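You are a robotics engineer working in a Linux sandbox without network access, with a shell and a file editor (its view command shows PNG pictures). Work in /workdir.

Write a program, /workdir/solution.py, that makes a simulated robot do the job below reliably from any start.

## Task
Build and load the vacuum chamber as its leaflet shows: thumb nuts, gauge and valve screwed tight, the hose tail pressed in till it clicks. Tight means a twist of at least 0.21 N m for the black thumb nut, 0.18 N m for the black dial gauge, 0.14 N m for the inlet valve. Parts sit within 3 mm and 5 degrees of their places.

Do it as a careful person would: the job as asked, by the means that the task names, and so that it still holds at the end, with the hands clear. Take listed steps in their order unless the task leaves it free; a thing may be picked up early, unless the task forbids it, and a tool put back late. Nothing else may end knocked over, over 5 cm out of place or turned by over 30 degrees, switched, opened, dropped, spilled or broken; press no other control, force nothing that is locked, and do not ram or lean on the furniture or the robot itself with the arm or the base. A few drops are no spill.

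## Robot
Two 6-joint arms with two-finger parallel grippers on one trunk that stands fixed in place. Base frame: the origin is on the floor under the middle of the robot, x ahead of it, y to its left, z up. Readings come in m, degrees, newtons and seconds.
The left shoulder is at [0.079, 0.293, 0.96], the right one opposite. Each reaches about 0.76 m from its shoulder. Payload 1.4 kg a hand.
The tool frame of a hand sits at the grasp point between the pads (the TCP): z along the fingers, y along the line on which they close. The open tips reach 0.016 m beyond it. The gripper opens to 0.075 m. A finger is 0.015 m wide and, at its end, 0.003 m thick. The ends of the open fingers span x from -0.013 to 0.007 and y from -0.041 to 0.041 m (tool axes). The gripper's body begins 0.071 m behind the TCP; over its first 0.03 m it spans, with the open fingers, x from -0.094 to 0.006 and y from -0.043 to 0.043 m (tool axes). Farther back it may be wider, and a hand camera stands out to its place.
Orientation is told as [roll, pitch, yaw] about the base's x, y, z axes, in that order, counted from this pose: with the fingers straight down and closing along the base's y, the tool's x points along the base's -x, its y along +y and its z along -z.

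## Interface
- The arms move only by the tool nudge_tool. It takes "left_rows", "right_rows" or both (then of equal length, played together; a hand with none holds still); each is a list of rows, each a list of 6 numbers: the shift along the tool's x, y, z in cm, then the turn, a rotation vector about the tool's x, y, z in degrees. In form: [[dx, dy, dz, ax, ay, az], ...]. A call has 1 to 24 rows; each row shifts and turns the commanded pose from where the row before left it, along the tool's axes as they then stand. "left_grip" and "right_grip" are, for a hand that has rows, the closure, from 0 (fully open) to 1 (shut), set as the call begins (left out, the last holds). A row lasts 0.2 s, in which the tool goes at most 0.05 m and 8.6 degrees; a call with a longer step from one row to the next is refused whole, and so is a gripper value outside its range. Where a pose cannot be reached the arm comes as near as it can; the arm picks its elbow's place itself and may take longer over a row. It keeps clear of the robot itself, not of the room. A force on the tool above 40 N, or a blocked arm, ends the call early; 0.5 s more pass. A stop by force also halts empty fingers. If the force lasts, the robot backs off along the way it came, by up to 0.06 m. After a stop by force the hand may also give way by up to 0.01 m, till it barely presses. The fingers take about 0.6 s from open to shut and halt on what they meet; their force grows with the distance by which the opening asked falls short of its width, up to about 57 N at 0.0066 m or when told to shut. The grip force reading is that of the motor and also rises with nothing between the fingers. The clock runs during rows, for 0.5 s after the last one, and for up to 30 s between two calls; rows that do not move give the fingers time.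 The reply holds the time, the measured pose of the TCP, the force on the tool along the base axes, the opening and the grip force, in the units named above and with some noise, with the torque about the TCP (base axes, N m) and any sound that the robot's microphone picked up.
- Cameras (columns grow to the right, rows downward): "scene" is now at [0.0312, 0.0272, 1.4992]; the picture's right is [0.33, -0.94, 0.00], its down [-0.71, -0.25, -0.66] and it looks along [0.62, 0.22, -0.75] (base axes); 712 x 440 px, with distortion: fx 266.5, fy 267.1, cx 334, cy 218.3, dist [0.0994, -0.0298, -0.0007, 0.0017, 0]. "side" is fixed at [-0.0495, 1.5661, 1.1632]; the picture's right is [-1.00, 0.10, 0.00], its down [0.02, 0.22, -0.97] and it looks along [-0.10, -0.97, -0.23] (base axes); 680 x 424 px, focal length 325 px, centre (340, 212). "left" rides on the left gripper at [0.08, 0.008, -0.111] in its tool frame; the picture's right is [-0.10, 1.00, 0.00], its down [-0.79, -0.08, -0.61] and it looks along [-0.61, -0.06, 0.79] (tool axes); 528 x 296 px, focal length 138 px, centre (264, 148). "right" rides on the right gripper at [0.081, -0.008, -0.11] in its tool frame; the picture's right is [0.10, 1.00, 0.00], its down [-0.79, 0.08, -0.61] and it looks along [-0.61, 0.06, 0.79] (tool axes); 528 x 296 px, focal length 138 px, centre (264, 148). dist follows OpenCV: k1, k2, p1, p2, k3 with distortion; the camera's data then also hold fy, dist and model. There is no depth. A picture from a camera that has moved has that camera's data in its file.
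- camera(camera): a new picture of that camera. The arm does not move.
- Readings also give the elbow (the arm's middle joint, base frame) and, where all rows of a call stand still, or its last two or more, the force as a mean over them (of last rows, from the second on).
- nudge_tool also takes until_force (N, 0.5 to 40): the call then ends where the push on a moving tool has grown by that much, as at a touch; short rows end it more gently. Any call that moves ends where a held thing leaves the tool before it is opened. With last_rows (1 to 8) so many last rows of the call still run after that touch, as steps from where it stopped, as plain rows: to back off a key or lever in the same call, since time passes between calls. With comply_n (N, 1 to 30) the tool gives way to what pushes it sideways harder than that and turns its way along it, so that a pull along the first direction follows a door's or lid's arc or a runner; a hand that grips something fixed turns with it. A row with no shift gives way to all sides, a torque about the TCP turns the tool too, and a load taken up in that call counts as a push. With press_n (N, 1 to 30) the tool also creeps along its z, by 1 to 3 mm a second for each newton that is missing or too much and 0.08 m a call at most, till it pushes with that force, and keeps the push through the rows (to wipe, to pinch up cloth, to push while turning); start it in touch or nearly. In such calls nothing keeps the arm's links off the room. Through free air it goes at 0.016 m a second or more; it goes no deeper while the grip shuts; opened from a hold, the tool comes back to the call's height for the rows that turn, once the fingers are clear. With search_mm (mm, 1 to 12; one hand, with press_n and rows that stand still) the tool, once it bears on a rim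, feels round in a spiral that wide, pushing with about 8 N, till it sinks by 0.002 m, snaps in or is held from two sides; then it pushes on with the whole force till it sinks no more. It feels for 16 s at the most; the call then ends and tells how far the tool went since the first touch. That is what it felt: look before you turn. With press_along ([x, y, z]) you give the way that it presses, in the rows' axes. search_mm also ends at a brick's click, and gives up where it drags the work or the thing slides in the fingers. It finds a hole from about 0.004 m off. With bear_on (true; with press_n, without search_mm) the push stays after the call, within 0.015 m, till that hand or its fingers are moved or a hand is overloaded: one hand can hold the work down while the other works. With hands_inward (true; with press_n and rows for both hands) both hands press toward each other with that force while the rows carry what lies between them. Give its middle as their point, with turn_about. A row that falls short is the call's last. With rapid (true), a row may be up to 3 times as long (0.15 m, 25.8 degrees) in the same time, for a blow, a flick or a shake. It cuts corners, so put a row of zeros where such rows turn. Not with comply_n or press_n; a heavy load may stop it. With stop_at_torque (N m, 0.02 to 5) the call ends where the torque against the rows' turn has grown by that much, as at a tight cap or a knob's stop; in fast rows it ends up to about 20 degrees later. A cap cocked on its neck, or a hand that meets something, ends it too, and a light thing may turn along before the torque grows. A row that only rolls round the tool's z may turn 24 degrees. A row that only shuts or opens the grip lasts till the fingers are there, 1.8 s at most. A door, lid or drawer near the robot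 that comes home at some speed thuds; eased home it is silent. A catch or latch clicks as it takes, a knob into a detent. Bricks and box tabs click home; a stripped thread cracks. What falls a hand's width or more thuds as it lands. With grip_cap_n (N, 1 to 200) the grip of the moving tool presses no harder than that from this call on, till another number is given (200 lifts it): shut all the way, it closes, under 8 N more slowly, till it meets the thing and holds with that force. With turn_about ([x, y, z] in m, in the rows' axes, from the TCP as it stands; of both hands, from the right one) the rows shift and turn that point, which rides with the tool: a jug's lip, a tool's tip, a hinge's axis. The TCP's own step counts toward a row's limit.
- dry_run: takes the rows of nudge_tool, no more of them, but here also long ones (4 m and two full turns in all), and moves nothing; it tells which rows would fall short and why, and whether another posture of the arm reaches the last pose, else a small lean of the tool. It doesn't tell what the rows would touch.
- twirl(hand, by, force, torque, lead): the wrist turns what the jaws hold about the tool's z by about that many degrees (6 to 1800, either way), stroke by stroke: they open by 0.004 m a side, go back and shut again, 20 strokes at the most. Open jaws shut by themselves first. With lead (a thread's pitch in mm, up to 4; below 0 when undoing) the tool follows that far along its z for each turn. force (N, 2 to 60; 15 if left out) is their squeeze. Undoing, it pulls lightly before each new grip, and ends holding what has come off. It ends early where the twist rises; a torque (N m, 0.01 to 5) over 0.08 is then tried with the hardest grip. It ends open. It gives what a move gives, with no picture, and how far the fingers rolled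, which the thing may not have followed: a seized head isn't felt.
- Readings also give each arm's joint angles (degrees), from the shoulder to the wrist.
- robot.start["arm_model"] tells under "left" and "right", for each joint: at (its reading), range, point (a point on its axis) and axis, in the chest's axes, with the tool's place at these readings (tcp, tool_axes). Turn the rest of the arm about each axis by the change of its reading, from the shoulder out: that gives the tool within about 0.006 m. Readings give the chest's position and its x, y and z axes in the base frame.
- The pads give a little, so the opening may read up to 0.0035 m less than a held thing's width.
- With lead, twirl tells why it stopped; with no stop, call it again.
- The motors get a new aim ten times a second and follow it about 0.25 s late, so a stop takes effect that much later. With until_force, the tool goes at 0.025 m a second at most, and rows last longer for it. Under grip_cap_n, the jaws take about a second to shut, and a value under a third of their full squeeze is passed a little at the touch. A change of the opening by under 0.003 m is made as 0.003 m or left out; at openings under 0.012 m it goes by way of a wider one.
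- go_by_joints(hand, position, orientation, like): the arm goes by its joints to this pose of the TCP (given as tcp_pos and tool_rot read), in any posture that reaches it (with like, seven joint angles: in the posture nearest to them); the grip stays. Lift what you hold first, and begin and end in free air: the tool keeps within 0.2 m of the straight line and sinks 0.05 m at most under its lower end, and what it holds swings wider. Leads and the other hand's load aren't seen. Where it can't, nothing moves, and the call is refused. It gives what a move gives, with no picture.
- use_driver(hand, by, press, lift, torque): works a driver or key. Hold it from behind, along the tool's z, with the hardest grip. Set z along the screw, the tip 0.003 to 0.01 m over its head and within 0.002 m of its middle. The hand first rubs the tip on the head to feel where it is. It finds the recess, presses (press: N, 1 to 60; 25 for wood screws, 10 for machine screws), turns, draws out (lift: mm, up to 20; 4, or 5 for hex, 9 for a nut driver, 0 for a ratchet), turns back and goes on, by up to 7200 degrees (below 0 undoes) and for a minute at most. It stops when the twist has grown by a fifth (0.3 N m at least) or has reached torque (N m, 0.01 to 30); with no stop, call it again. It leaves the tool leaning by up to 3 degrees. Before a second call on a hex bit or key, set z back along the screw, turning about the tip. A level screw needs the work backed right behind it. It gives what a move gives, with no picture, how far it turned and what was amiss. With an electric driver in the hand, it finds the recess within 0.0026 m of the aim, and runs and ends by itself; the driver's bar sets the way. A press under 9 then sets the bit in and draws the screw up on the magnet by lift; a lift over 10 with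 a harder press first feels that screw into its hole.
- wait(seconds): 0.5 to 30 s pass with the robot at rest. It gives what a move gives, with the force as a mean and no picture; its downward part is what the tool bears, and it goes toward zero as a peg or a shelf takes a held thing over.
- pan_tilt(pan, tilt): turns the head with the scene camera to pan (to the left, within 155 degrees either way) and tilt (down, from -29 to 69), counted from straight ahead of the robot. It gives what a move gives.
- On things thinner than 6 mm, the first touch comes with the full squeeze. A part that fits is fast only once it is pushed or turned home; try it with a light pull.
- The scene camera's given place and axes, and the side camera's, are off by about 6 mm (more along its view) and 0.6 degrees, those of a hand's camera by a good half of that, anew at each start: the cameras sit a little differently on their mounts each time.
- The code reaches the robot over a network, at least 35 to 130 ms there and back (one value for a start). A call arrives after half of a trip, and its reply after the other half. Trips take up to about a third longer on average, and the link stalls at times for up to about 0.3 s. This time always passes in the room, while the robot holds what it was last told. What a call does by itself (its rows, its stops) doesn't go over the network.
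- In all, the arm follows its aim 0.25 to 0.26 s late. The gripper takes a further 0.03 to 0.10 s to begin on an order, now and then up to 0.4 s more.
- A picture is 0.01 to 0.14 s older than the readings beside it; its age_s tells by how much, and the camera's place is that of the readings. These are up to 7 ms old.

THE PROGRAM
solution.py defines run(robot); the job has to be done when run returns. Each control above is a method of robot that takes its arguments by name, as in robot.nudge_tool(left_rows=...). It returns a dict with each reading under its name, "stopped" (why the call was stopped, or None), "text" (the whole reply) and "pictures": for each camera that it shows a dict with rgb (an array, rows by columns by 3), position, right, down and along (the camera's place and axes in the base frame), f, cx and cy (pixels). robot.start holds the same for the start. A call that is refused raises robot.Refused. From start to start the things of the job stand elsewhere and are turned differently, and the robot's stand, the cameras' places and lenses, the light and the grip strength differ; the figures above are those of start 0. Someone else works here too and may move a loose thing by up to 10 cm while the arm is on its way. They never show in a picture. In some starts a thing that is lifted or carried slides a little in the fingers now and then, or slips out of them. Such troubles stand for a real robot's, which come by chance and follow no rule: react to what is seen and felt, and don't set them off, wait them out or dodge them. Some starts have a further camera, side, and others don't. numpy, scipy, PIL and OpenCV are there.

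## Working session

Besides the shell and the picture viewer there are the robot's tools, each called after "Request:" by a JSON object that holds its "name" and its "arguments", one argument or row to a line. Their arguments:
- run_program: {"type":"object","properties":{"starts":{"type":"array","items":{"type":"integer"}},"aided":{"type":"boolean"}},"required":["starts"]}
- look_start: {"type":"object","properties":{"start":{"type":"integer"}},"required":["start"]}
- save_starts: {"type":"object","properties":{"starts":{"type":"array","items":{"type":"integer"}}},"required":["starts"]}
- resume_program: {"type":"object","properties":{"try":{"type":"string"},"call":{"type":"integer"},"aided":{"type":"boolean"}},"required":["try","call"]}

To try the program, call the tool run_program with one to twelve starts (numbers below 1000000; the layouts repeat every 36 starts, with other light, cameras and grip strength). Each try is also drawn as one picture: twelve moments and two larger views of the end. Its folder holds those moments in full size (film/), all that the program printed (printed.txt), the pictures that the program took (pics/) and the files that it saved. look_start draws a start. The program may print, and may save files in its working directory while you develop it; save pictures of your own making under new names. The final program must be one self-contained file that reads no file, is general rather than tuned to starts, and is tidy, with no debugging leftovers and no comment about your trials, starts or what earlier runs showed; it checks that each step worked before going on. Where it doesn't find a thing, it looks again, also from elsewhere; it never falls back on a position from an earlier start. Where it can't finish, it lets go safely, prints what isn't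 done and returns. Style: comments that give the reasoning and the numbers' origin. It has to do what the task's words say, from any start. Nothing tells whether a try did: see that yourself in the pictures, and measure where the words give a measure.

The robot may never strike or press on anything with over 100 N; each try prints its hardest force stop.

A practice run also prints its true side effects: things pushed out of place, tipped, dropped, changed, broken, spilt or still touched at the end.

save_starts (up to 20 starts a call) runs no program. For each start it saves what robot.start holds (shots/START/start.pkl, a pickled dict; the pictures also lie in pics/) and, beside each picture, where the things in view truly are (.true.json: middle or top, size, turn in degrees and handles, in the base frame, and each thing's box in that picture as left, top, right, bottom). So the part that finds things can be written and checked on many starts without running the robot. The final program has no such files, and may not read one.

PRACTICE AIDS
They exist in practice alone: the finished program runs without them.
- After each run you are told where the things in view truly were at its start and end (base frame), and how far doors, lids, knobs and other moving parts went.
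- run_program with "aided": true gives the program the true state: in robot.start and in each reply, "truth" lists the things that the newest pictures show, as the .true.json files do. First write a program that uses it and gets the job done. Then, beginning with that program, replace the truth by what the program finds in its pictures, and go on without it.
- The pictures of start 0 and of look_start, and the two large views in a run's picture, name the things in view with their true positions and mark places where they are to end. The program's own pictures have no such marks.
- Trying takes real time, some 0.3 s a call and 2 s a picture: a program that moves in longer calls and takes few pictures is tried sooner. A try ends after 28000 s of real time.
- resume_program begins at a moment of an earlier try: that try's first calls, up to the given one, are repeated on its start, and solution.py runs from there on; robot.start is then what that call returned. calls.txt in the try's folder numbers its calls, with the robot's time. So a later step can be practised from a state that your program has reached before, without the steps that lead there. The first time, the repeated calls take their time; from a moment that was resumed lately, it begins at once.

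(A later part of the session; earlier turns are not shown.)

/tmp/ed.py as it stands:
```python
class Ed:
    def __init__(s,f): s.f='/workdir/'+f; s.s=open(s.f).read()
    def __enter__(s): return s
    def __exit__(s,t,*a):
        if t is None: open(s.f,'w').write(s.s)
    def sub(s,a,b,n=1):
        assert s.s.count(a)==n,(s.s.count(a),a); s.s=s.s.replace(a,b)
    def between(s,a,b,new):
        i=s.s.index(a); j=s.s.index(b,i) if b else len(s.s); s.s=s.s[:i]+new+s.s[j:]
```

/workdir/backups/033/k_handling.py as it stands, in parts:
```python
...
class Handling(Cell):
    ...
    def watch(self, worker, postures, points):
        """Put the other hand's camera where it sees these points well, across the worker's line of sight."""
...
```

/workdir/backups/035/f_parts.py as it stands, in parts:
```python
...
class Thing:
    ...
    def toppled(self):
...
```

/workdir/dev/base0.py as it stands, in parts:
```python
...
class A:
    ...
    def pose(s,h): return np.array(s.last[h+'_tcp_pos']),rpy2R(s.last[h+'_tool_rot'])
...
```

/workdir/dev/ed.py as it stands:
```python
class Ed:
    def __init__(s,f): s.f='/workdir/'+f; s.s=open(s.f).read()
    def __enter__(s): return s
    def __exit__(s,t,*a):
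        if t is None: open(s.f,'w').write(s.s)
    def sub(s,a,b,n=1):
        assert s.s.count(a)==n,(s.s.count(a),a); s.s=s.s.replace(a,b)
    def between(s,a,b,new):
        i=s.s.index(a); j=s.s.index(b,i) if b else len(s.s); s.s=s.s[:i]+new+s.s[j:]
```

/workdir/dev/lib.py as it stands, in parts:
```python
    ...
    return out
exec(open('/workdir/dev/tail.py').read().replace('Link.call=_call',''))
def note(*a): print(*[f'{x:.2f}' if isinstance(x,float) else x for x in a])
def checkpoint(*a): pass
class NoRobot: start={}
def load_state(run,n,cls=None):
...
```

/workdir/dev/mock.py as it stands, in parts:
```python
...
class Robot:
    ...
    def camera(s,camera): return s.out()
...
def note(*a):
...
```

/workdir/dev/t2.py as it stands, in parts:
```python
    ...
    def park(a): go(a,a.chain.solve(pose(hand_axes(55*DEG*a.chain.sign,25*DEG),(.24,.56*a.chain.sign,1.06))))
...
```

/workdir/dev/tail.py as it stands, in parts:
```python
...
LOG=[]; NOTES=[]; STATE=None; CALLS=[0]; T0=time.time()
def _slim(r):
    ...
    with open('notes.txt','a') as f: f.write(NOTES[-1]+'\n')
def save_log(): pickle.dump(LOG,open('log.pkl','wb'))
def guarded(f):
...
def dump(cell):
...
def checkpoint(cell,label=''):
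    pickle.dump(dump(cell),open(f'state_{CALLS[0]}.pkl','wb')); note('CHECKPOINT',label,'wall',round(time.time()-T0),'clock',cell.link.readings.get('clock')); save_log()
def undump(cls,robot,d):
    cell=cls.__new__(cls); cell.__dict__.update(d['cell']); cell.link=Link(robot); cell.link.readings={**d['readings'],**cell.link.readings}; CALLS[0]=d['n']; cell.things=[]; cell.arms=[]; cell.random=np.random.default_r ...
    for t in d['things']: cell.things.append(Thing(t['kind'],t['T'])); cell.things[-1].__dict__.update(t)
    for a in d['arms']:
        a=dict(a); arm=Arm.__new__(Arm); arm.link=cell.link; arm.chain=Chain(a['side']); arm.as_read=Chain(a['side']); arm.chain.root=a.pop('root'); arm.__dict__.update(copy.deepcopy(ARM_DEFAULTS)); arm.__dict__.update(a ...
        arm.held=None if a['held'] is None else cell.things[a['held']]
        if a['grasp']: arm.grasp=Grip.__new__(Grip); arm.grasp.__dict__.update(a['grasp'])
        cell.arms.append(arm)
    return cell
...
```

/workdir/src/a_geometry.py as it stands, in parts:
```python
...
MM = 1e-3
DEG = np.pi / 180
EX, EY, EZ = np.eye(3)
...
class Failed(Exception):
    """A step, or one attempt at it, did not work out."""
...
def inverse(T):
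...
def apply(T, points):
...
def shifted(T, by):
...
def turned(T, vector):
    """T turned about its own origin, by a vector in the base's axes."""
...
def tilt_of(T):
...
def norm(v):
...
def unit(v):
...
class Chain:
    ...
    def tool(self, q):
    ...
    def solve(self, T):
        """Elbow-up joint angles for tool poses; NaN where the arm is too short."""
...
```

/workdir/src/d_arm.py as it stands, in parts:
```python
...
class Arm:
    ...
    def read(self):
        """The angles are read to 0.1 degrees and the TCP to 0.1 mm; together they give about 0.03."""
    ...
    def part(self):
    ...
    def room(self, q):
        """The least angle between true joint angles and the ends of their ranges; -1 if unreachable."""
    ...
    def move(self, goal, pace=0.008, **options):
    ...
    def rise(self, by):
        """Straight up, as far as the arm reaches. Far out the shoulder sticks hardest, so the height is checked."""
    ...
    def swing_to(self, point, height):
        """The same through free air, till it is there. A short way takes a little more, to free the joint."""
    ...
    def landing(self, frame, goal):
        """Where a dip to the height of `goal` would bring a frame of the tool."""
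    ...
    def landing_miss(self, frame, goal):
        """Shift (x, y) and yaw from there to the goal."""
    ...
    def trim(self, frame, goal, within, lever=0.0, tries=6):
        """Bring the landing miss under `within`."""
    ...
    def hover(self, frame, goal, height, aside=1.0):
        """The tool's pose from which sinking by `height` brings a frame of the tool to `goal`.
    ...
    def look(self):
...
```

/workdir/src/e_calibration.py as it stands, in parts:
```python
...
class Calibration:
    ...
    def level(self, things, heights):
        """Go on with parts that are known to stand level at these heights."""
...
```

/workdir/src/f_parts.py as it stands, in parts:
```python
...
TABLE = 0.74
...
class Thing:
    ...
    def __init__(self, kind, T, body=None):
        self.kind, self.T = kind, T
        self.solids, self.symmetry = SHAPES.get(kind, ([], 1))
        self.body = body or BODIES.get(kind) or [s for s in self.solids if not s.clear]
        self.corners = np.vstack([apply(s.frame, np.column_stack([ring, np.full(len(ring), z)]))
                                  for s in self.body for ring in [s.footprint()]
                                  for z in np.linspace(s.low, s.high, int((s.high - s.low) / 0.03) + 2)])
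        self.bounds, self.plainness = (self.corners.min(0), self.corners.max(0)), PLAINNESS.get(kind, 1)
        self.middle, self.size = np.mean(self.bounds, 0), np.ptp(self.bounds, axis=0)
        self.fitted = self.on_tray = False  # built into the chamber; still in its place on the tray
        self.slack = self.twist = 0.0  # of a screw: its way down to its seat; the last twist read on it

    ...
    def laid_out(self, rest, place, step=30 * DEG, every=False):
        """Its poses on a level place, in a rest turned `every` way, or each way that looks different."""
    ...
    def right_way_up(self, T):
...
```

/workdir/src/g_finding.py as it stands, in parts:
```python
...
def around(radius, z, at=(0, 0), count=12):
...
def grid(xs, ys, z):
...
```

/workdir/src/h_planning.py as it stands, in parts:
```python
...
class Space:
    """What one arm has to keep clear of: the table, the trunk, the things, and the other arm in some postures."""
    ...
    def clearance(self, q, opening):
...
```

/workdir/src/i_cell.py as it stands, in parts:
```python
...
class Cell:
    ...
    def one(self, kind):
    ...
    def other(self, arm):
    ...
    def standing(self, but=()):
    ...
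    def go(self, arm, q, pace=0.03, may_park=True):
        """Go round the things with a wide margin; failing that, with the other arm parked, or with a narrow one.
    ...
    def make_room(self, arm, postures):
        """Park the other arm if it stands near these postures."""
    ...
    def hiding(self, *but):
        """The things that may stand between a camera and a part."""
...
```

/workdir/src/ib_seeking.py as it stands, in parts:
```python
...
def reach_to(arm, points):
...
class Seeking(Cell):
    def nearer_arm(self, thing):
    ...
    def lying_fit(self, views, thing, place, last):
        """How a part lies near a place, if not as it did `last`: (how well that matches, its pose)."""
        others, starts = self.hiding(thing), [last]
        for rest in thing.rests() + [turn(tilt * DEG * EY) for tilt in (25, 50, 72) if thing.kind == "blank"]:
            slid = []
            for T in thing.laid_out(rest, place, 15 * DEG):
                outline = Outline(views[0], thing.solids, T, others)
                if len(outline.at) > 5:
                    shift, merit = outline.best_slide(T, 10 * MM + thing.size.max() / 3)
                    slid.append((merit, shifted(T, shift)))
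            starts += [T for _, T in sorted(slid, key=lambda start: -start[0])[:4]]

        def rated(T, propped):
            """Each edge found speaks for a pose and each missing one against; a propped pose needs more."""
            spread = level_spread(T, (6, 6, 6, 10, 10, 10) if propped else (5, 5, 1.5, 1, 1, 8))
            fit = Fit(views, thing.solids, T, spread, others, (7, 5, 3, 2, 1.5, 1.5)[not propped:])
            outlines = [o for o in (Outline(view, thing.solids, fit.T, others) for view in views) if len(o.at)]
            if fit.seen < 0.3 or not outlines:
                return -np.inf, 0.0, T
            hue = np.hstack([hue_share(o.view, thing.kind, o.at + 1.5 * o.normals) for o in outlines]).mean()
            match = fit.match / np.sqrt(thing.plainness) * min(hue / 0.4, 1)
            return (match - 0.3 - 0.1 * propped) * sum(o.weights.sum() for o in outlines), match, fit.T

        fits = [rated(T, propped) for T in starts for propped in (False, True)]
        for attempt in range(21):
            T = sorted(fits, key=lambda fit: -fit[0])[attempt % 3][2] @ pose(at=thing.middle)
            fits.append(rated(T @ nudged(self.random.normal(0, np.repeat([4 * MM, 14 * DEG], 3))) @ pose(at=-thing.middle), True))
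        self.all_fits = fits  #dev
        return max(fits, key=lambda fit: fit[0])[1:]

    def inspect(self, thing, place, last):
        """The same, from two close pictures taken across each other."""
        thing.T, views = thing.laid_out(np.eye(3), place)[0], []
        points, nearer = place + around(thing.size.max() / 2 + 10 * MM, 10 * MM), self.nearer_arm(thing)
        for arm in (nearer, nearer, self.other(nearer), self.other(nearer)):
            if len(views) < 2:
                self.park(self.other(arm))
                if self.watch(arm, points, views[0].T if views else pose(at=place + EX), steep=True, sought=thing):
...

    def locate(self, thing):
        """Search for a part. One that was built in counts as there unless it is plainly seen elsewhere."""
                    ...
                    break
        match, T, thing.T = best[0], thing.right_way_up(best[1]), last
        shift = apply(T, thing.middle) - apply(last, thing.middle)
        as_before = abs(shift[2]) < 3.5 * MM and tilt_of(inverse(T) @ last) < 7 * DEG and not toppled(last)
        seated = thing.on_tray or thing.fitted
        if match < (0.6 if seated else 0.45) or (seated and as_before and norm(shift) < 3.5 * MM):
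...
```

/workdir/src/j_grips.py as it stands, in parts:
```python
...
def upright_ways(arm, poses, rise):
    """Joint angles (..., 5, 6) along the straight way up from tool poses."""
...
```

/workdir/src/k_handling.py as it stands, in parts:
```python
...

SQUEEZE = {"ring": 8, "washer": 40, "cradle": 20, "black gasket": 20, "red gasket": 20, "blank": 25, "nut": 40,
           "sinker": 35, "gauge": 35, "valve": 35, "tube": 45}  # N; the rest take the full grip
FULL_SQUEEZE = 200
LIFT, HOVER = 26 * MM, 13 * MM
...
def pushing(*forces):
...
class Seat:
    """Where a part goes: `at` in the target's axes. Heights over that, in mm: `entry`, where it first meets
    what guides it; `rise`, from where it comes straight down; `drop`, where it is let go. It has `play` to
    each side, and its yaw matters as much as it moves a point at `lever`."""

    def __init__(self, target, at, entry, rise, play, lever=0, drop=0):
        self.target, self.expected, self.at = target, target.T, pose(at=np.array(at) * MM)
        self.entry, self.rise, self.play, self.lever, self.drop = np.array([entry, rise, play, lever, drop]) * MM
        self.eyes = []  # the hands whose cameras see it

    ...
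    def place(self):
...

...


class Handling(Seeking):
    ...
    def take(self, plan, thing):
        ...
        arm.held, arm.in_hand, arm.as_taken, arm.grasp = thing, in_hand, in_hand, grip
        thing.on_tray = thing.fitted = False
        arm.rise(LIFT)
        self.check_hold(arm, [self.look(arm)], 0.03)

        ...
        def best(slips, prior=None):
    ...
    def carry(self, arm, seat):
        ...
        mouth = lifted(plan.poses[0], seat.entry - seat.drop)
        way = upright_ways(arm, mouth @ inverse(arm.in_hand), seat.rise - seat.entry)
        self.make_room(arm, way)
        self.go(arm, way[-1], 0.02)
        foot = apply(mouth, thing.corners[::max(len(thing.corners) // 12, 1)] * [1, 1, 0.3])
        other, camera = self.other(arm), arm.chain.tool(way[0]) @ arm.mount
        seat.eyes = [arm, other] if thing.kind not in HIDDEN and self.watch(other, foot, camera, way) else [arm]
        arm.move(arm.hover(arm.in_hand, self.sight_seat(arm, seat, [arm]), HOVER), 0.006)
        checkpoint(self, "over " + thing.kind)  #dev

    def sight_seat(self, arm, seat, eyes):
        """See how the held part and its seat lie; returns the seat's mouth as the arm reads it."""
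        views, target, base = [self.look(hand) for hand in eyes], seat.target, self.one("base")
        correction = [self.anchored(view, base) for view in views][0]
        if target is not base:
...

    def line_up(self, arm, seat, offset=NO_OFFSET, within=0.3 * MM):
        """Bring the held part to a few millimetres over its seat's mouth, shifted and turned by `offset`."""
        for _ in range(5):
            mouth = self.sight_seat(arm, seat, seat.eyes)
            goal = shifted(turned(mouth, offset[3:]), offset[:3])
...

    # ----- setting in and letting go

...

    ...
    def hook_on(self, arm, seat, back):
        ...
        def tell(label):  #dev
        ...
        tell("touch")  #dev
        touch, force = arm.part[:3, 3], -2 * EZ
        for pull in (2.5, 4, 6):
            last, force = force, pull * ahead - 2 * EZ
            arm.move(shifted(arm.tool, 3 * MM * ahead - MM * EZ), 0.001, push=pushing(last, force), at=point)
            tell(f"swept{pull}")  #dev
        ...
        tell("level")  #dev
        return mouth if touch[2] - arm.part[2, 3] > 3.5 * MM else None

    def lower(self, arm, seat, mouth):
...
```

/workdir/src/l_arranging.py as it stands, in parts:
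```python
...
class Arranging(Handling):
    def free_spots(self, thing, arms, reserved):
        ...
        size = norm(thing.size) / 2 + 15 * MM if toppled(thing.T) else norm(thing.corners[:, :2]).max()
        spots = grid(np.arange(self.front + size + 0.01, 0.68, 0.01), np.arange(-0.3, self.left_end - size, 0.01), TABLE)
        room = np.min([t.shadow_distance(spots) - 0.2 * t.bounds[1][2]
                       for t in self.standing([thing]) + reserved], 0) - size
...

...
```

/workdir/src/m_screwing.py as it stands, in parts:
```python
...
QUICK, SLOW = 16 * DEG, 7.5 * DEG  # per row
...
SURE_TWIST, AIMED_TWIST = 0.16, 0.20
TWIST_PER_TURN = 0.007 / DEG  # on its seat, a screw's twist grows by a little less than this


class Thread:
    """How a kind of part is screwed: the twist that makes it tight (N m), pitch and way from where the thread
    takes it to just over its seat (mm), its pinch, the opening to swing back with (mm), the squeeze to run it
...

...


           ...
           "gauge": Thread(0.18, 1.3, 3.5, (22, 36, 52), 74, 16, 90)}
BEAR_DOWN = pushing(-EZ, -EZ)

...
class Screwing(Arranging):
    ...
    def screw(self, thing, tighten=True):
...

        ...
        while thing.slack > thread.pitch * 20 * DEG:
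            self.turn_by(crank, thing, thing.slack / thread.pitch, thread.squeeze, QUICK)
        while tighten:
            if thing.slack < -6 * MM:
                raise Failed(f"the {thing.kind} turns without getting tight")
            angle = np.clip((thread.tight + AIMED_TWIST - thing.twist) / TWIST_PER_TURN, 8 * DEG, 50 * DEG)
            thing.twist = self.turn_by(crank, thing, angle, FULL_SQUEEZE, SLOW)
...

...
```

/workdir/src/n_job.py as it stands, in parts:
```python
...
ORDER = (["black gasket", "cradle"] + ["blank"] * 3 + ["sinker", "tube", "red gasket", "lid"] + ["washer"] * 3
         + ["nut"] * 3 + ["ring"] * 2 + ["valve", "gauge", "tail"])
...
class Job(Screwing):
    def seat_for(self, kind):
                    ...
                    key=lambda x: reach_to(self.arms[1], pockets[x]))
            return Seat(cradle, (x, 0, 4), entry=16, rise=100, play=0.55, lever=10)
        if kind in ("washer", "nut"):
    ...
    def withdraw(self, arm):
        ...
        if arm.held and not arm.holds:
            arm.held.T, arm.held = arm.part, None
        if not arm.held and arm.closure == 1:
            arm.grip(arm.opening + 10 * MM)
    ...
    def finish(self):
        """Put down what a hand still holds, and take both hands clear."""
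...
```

```bash
cd /workdir; cat > /tmp/e.py <<'E'
exec(open('dev/ed.py').read())
with Ed('src/k_handling.py') as e:
    e.sub('''"red gasket": 20, "blank": 25, "nut": 40,
           "sinker": 35,''','''"red gasket": 20, "nut": 40,
           "sinker": 35,''')
    e.sub('''    each side, and its yaw matters as much as it moves a point at `lever`."""

    def __init__(self, target, at, entry, rise, play, lever=0, drop=0):''','''    each side, and its yaw matters as much as it moves a point at `lever`. It comes from `aside` of a neighbour."""

    def __init__(self, target, at, entry, rise, play, lever=0, drop=0, aside=0 * EX):''')
    e.sub('''        self.eyes = []  # the hands whose cameras see it''','''        self.aside, self.eyes = aside * MM, []  # the hands whose cameras see it''')
    e.sub('''        thing.on_tray = thing.fitted = False
        arm.rise(LIFT)''','''        thing.taken_from, thing.on_tray, thing.fitted = (thing.T, thing.on_tray), False, False
        arm.rise(LIFT)''')
    e.sub('''        way = upright_ways(arm, mouth @ inverse(arm.in_hand), seat.rise - seat.entry)
        self.make_room(arm, way)
        self.go(arm, way[-1], 0.02)
''','''        way = upright_ways(arm, mouth @ inverse(arm.in_hand), seat.rise - seat.entry)
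        tops = arm.chain.solve(np.array([shifted(arm.chain.tool(way[-1]), k * seat.aside) for k in (0, 1, 2)]))
        roomy = arm.room(tops) > DEG
        roomy[roomy] = Space(arm, self.standing()).clearance(tops[roomy], arm.opening) > 4 * MM
        self.make_room(arm, way)
        self.go(arm, tops[max(np.flatnonzero(roomy), default=0)], 0.02)
''')
    e.sub('''        arm.move(arm.hover(arm.in_hand, self.sight_seat(arm, seat, [arm]), HOVER), 0.006)
        checkpoint(self, "over " + thing.kind)  #dev
''','''        self.come_over(arm, seat, self.sight_seat(arm, seat, [arm]))
        checkpoint(self, "over " + thing.kind)  #dev

    def come_over(self, arm, seat, goal):
        """Go to hover over a pose of the held part, by stages: a part that lands on something presses only lightly."""
        start, end = arm.tool, shifted(arm.hover(arm.in_hand, goal, HOVER), seat.aside)
        heights = [start[2, 3] - 40 * MM] * bool(seat.aside.any() and start[2, 3] - end[2, 3] > 50 * MM)
        for height in heights + [end[2, 3]]:
            arm.move(shifted(end, (start - end)[:3, 3] * (height - end[2, 3]) / max(start[2, 3] - end[2, 3], MM)), 0.006)
            if arm.tool[2, 3] > height + 12 * MM:
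                raise Failed(f"the {arm.held.kind} meets something on its way down")
''')
    e.between('''        for _ in range(5):
            mouth = self.sight_seat(arm, seat, seat.eyes)''','''    # ----- setting in and letting go''','''        point = arm.in_hand[:3, 3]
        for _ in range(7):
            mouth = self.sight_seat(arm, seat, seat.eyes)
            goal = shifted(turned(mouth, offset[3:]), offset[:3])
            miss, above = arm.landing_miss(arm.in_hand, goal), arm.part[2, 3] - goal[2, 3]
            askew = tilt_of(inverse(goal) @ arm.landing(arm.in_hand, goal))
            note("    miss", miss[:2] * 1000, miss[2] / DEG, "askew", askew / DEG, "above", above * 1000)  #dev
            wide = min(norm(miss[:2]), norm(miss[:2] + seat.aside[:2])) > 6 * MM
            if wide or abs(miss[2]) > 3 * DEG or askew > 2.5 * DEG or not 0.5 * MM < above < 2 * HOVER:
                self.come_over(arm, seat, goal)
            elif above < 8 * MM and norm(miss * [1, 1, seat.lever]) < 3 * MM:
                arm.trim(arm.in_hand, goal, max(within, seat.play / 3), seat.lever)
                return mouth
            # The wrist lifts the part as it steps outward, and lowers it as it steps inward.
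            if arm.landing_miss(arm.in_hand, goal)[:2] @ unit(goal[:2, 3] - arm.chain.root[:2]) > 2 * MM:
                arm.swing_to(point, goal[2, 3] + 5 * MM)
            arm.trim(arm.in_hand, goal, 0.8 * MM, seat.lever)
            arm.swing_to(point, goal[2, 3] + 5 * MM)
        raise Failed(f"the {arm.held.kind} does not come to rest over its seat")

''')
    e.sub('''        touch, force = arm.part[:3, 3], -2 * EZ
''','''        touch, force = arm.part[:3, 3], -2 * EZ
        if abs(touch[2] - mouth[2, 3]) > 3.3 * MM:  # whatever it rests on, that is not the rod's end
            return None
''')
    e.sub('''        return mouth if touch[2] - arm.part[2, 3] > 3.5 * MM else None
''','''        level = arm.part[:3, 3]
        if touch[2] - level[2] < 3.5 * MM:
            return None
        arm.move(shifted(arm.tool, -3 * MM * ahead), push=pushing(-2 * EZ, -2 * ahead), at=point)
        tell("tug")  #dev
        return mouth if (level - arm.part[:3, 3]) @ ahead < 7 * MM else None  # beside the rod it comes away
''')
with Ed('src/f_parts.py') as e:
    e.sub('''        self.slack = self.twist''','''        self.taken_from = T, False  # its pose, and whether on the tray, when it was last taken
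        self.slack = self.twist''')
with Ed('src/n_job.py') as e:
    e.sub('''            return Seat(cradle, (x, 0, 4), entry=16, rise=100, play=0.55, lever=10)''',
'''            away = sum((unit((pockets[x] - at) * [1, 1, 0]) for at in taken if norm(pockets[x] - at) < 36 * MM), 0 * EX)
            return Seat(cradle, (x, 0, 4), entry=16, rise=105, play=0.55, lever=10, aside=5.5 * away)''')
    e.sub('''            arm.held.T, arm.held = arm.part, None
''','''            thing, arm.held = arm.held, None
            fell_back = norm((arm.part - thing.taken_from[0])[:2, 3]) < 12 * MM
            thing.T, thing.on_tray = thing.taken_from if fell_back else (arm.part, False)
''')
with Ed('src/ib_seeking.py') as e:
    e.sub('''self.hiding(thing), [last]''','''self.hiding(thing), [last, thing.taken_from[0]]''')
    e.between('''        thing.T, views = thing.laid_out(np.eye(3), place)[0], []''','''    def locate(self''','''        points, nearer, views = place + around(thing.size.max() / 2 + 10 * MM, 10 * MM), self.nearer_arm(thing), []
        if norm((apply(last, thing.middle) - place)[:2]) > MM or apply(last, thing.corners)[:, 2].min() > place[2] + 15 * MM:
            thing.T = thing.laid_out(np.eye(3), place)[0]
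        try:
            for arm in (nearer, nearer, self.other(nearer), self.other(nearer)):
                if len(views) < 2:
                    self.park(self.other(arm))
                    if self.watch(arm, points, views[0].T if views else pose(at=place + EX), steep=True, sought=thing):
                        views.append(self.look(arm))
            return self.lying_fit(views, thing, place, last) if views else (0.0, last)
        finally:
            thing.T = last

''')
    e.sub('''        points, nearer, views = place + around(thing.size.max() / 2 + 10 * MM, 10 * MM), self.nearer_arm(thing), []
''','''        points, views = place + around(thing.size.max() / 2 + 10 * MM, 10 * MM), []
        nearer = min(self.arms, key=lambda arm: reach_to(arm, place))
''')
    e.sub('''        match, T, thing.T = best[0], thing.right_way_up(best[1]), last
''','''        match, T = best[0], thing.right_way_up(best[1])
''')
    e.sub('''        as_before = abs(shift[2]) < 3.5 * MM and tilt_of(inverse(T) @ last) < 7 * DEG and not toppled(last)
''','''        tipped = tilt_of(inverse(T) @ last) > np.clip(6 * MM / thing.size.max(), 7 * DEG, 20 * DEG)
        as_before = abs(shift[2]) < 3.5 * MM and not tipped and not toppled(last)
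''')
with Ed('src/l_arranging.py') as e:
    e.sub('''        spots = grid(np.arange(self.front + size + 0.01, 0.68, 0.01), np.arange(-0.3, self.left_end - size, 0.01), TABLE)
''','''        nearest = max(self.front + size + 0.01, 0.29)  # any nearer, the hand meets the trunk
        spots = grid(np.arange(nearest, 0.68, 0.01), np.arange(-0.3, self.left_end - size, 0.01), TABLE)
''')
with Ed('src/m_screwing.py') as e:
    e.sub('''TWIST_PER_TURN = 0.007 / DEG  # on its seat, a screw's twist grows by a little less than this
''','')
    e.between('''    """How a kind of part is screwed''','''BEAR_DOWN''','''    """How a kind of part is screwed: the twist that makes it tight (N m) and how that grows on its seat (N m a
    degree), pitch and way from where the thread takes it to just over its seat (mm), its pinch, the opening to
    swing back with (mm), and the turn after which its faces repeat (degrees; 0 for round)."""

    def __init__(self, tight, growth, pitch, way, pinch, opening, faces=0):
        self.tight, self.growth, self.pinch, self.faces = tight, growth / DEG, pinch, faces * DEG
        self.pitch, self.way, self.opening = pitch * MM / (2 * np.pi), way * MM, opening * MM


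THREADS = {"nut": Thread(0.21, 0.007, 1.25, 7.1, (30, 4, 15), 52),
           "valve": Thread(0.14, 0.014, 1.3, 3.5, (19, 32, 43.7), 42),
           "gauge": Thread(0.18, 0.022, 1.3, 3.5, (22, 36, 52), 74, 90)}
RUNNING_SQUEEZE = 16  # N
''')
    e.sub('''thing.slack / thread.pitch, thread.squeeze, QUICK)''','''thing.slack / thread.pitch, RUNNING_SQUEEZE, QUICK)''')
    e.sub('''            if thing.slack < -6 * MM:''','''            if thing.slack < -thread.way - 3 * MM:  # it may not have followed the light grip at all''')
    e.sub('''/ TWIST_PER_TURN, 8 * DEG''','''/ thread.growth, 8 * DEG''')
E
python /tmp/e.py && cat dev/mock.py | head -40; cat dev/t10.py; cat dev/dryall.sh
```

```text
"""kinematic smoke test: python dev/mock.py START [dev/tX.py]"""
exec(open('/workdir/dev/lib.py').read())
import time
S=int(sys.argv[1]); st=pickle.load(open(f'/workdir/shots/{S}/start.pkl','rb')); N=[0,0]
class Robot:
    class Refused(Exception): pass
    start=st
    def __init__(s):
        s.r=dict(st); s.q={h:np.array(st[h+'_joint angles'])[JOINTS]*DEG for h in('left','right')}; s.cmd={h:Chain(h).tool(s.q[h]) for h in s.q}; s.turns=0
    def out(s,**k): N[0]+=1; return {**s.r,'stopped':None,'text':'','pictures':st['pictures'],**k}
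    def nudge_tool(s,**a):
        text=''
        for h in s.q:
            if h+'_rows' not in a: continue
            ch=Chain(h); assert 1<=len(a[h+'_rows'])<=24; N[1]+=len(a[h+'_rows'])*.2+.7
            for r in np.array(a[h+'_rows']):
                assert np.isfinite(r).all() and norm(r[:3])<=5*(3 if a.get('rapid') else 1) and norm(r[3:])<=8.6*(3 if a.get('rapid') else 1)
                s.cmd[h]=s.cmd[h]@nudged(np.r_[r[:3]/100,r[3:]*DEG]); aim=ch.solve(s.cmd[h]); s.q[h]=np.clip(s.q[h],aim-TRAIL,aim+TRAIL)
            T=ch.tool(s.q[h]); j=np.zeros(7); j[JOINTS]=s.q[h]/DEG; g=a[h+'_grip']
            s.r.update({h+'_joint angles':list(j),h+'_tcp_pos':list(T[:3,3]),h+'_tool_rot':list(Rotation.from_matrix(T[:3,:3]@FINGERS_DOWN).as_euler('xyz',degrees=True)),h+'_opening':WIDTH[0] if g>.99 else (1-g)*.075})
            s.turns+=1; s.r[h+'_moment']=[0,0,.4 if s.turns%7>4 else .05]
        return s.out(heard='snap' if s.turns%9==0 else None)
    def camera(s,camera): return s.out()
    def pan_tilt(s,**k): return s.out()
    def wait(s,**k): return s.out()
    def go_by_joints(s,hand,**k): s.cmd[hand]=Chain(hand).tool(s.q[hand]); return s.out()
WIDTH=[0]
class Fit:
    def __init__(s,views,solids,T,*a,**k): s.T,s.match,s.seen=T,.9,.9
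_co=Handling.close_on
def close_on(s,arm,t,g): WIDTH[0]=g.width; _co(s,arm,t,g)
Handling.close_on=close_on
_bc=Screwing.best_crank
def best_crank(s,t,*a): k=_bc(s,t,*a); WIDTH[0]=k.grip.width; return k
Screwing.best_crank=best_crank
_lo=Handling.lower
Handling.lower=lambda s,*a:(_lo(s,*a),True)[1]
Outline.best_slide=lambda s,T,r:(np.zeros(3),1)
def survey(s):
    c=load_state('fake',S); s.things,s.front,s.left_end=c.things,c.front,c.left_end
def _t(robot):
    c=Job(robot); c.survey(); checkpoint(c,'survey'); base=c.one('base')
    c.clear_way=lambda site:[c.persist(t,lambda:c.set_aside(t,c.base_way(site))) for t in c.movable() if c.in_the_way(t,site)]
    c.persist(base,c.bring_base_near,2); checkpoint(c,'base'); c.link.heard=lambda *a:False
    for k,kind in enumerate(['washer']*3+['nut']*3):
        t=next(t for t in c.all(kind) if not t.fitted)
        try:
            c.persist(t,lambda:c.install(t),2 if kind=='nut' else 1)
            if k==5: t.slack=3.2*MM; c.screw(t,False)
        except Failed as e:
            note('GAVE UP',e)
            for a in c.arms:
                if a.held: a.held=None; a.grip(.05); a.rise(.04)
            t.fitted=True
    c.look_over(); checkpoint(c,'end')
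run=guarded(_t)
cd /workdir
(OMP_NUM_THREADS=1 python dev/dry.py /tmp/a.png $(seq 0 11) > /tmp/a.txt 2>&1 &  OMP_NUM_THREADS=1 python dev/dry.py /tmp/b.png $(seq 12 23) > /tmp/b.txt 2>&1; wait); cat /tmp/a.txt /tmp/b.txt | sed -E 's/ (was|rin|tai|tub|red|sin|lid)[LR][012]//g; s/ nut[LR][012]//g; s/ val[LR][012]/ v/; s/ gau[LR][0123]/ g/'
```

```bash
cd /workdir; cat > dev/t11.py <<'E'
_run=run; _recover=Job.recover; MISHAPS=[0]
def _rec(self,*a,**k):
    MISHAPS[0]+=1
    if MISHAPS[0]>6 or self.link.readings.get('clock',0)>1900: self.finish(); raise RuntimeError('dev limit')
    return _recover(self,*a,**k)
Job.recover=_rec
ORDER[:]=["black gasket","cradle"]+["blank"]*3+["sinker","tube","red gasket","lid","washer","nut","ring","ring","valve","gauge","tail"]
Job.screw=lambda *a,**k:0
Job.press_home=lambda *a,**k:0
def _t(robot):
    _run(robot); LOG.append(dict(name='camera',n=CALLS[0]+1,args=dict(camera='scene'),reply=_slim(robot.camera(camera='scene')),wall=time.time()-T0))
run=guarded(_t)
E
python - <<'E'
exec(open('dev/ed.py').read())
with Ed('src/k_handling.py') as e:
    e.sub('''        views, target, base = [self.look(hand) for hand in eyes], seat.target, self.one("base")
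''','''        snapshot(self, seat, eyes)  #dev
        views, target, base = [self.look(hand) for hand in eyes], seat.target, self.one("base")
''')
with Ed('dev/tail.py') as e:
    e.sub('''def undump(''','''SNAPS=[]
def snapshot(cell,seat,eyes):
    d=copy.deepcopy({k:v for k,v in dump(cell).items() if k!='readings'}); d['readings']={}
    d['seat']={**{k:copy.deepcopy(v) for k,v in seat.__dict__.items() if k not in('target','eyes')},'kind':seat.target.kind,'T':seat.target.T.copy(),'eyes':[a.side for a in eyes]}; SNAPS.append(d)
def undump(''')
    e.sub('''def save_log(): pickle.dump(LOG,open('log.pkl','wb'))''','''def save_log(): pickle.dump(LOG,open('log.pkl','wb')); pickle.dump(SNAPS,open('snaps.pkl','wb'))''')
    e.sub('''; note('CHECKPOINT',label,'wall',round(time.time()-T0),'clock',cell.link.readings.get('clock')); save_log()''','''; note('CHECKPOINT',label,'wall',round(time.time()-T0),'clock',cell.link.readings.get('clock'))''')
with Ed('dev/lib.py') as e:
    e.sub('''def checkpoint(*a): pass''','''def checkpoint(*a): pass
def snapshot(*a): pass''')
E
time python dev/mock.py 6 dev/t11.py 2>&1 | grep -vE "sank|anchor|miss|held|target|hook|watch|under|down|sight|at grasp|opening|SITS|pull" | tail -30
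```

```text
4 DRAG right 12.72 47.00 [-135.    3.    0.] [ 36.53 -27.16  29.8 ]
The chamber is built and loaded.
607 wall 45.44 cpu 52.18
calls 607 sim s 999
real	0m46.073s
user	0m49.826s
sys	0m2.465s
```

```bash
cd /workdir; python build.py dev/t11.py; mkdir -p backups/037; cp -r src backups/037/
```

```text
3061 lines
```

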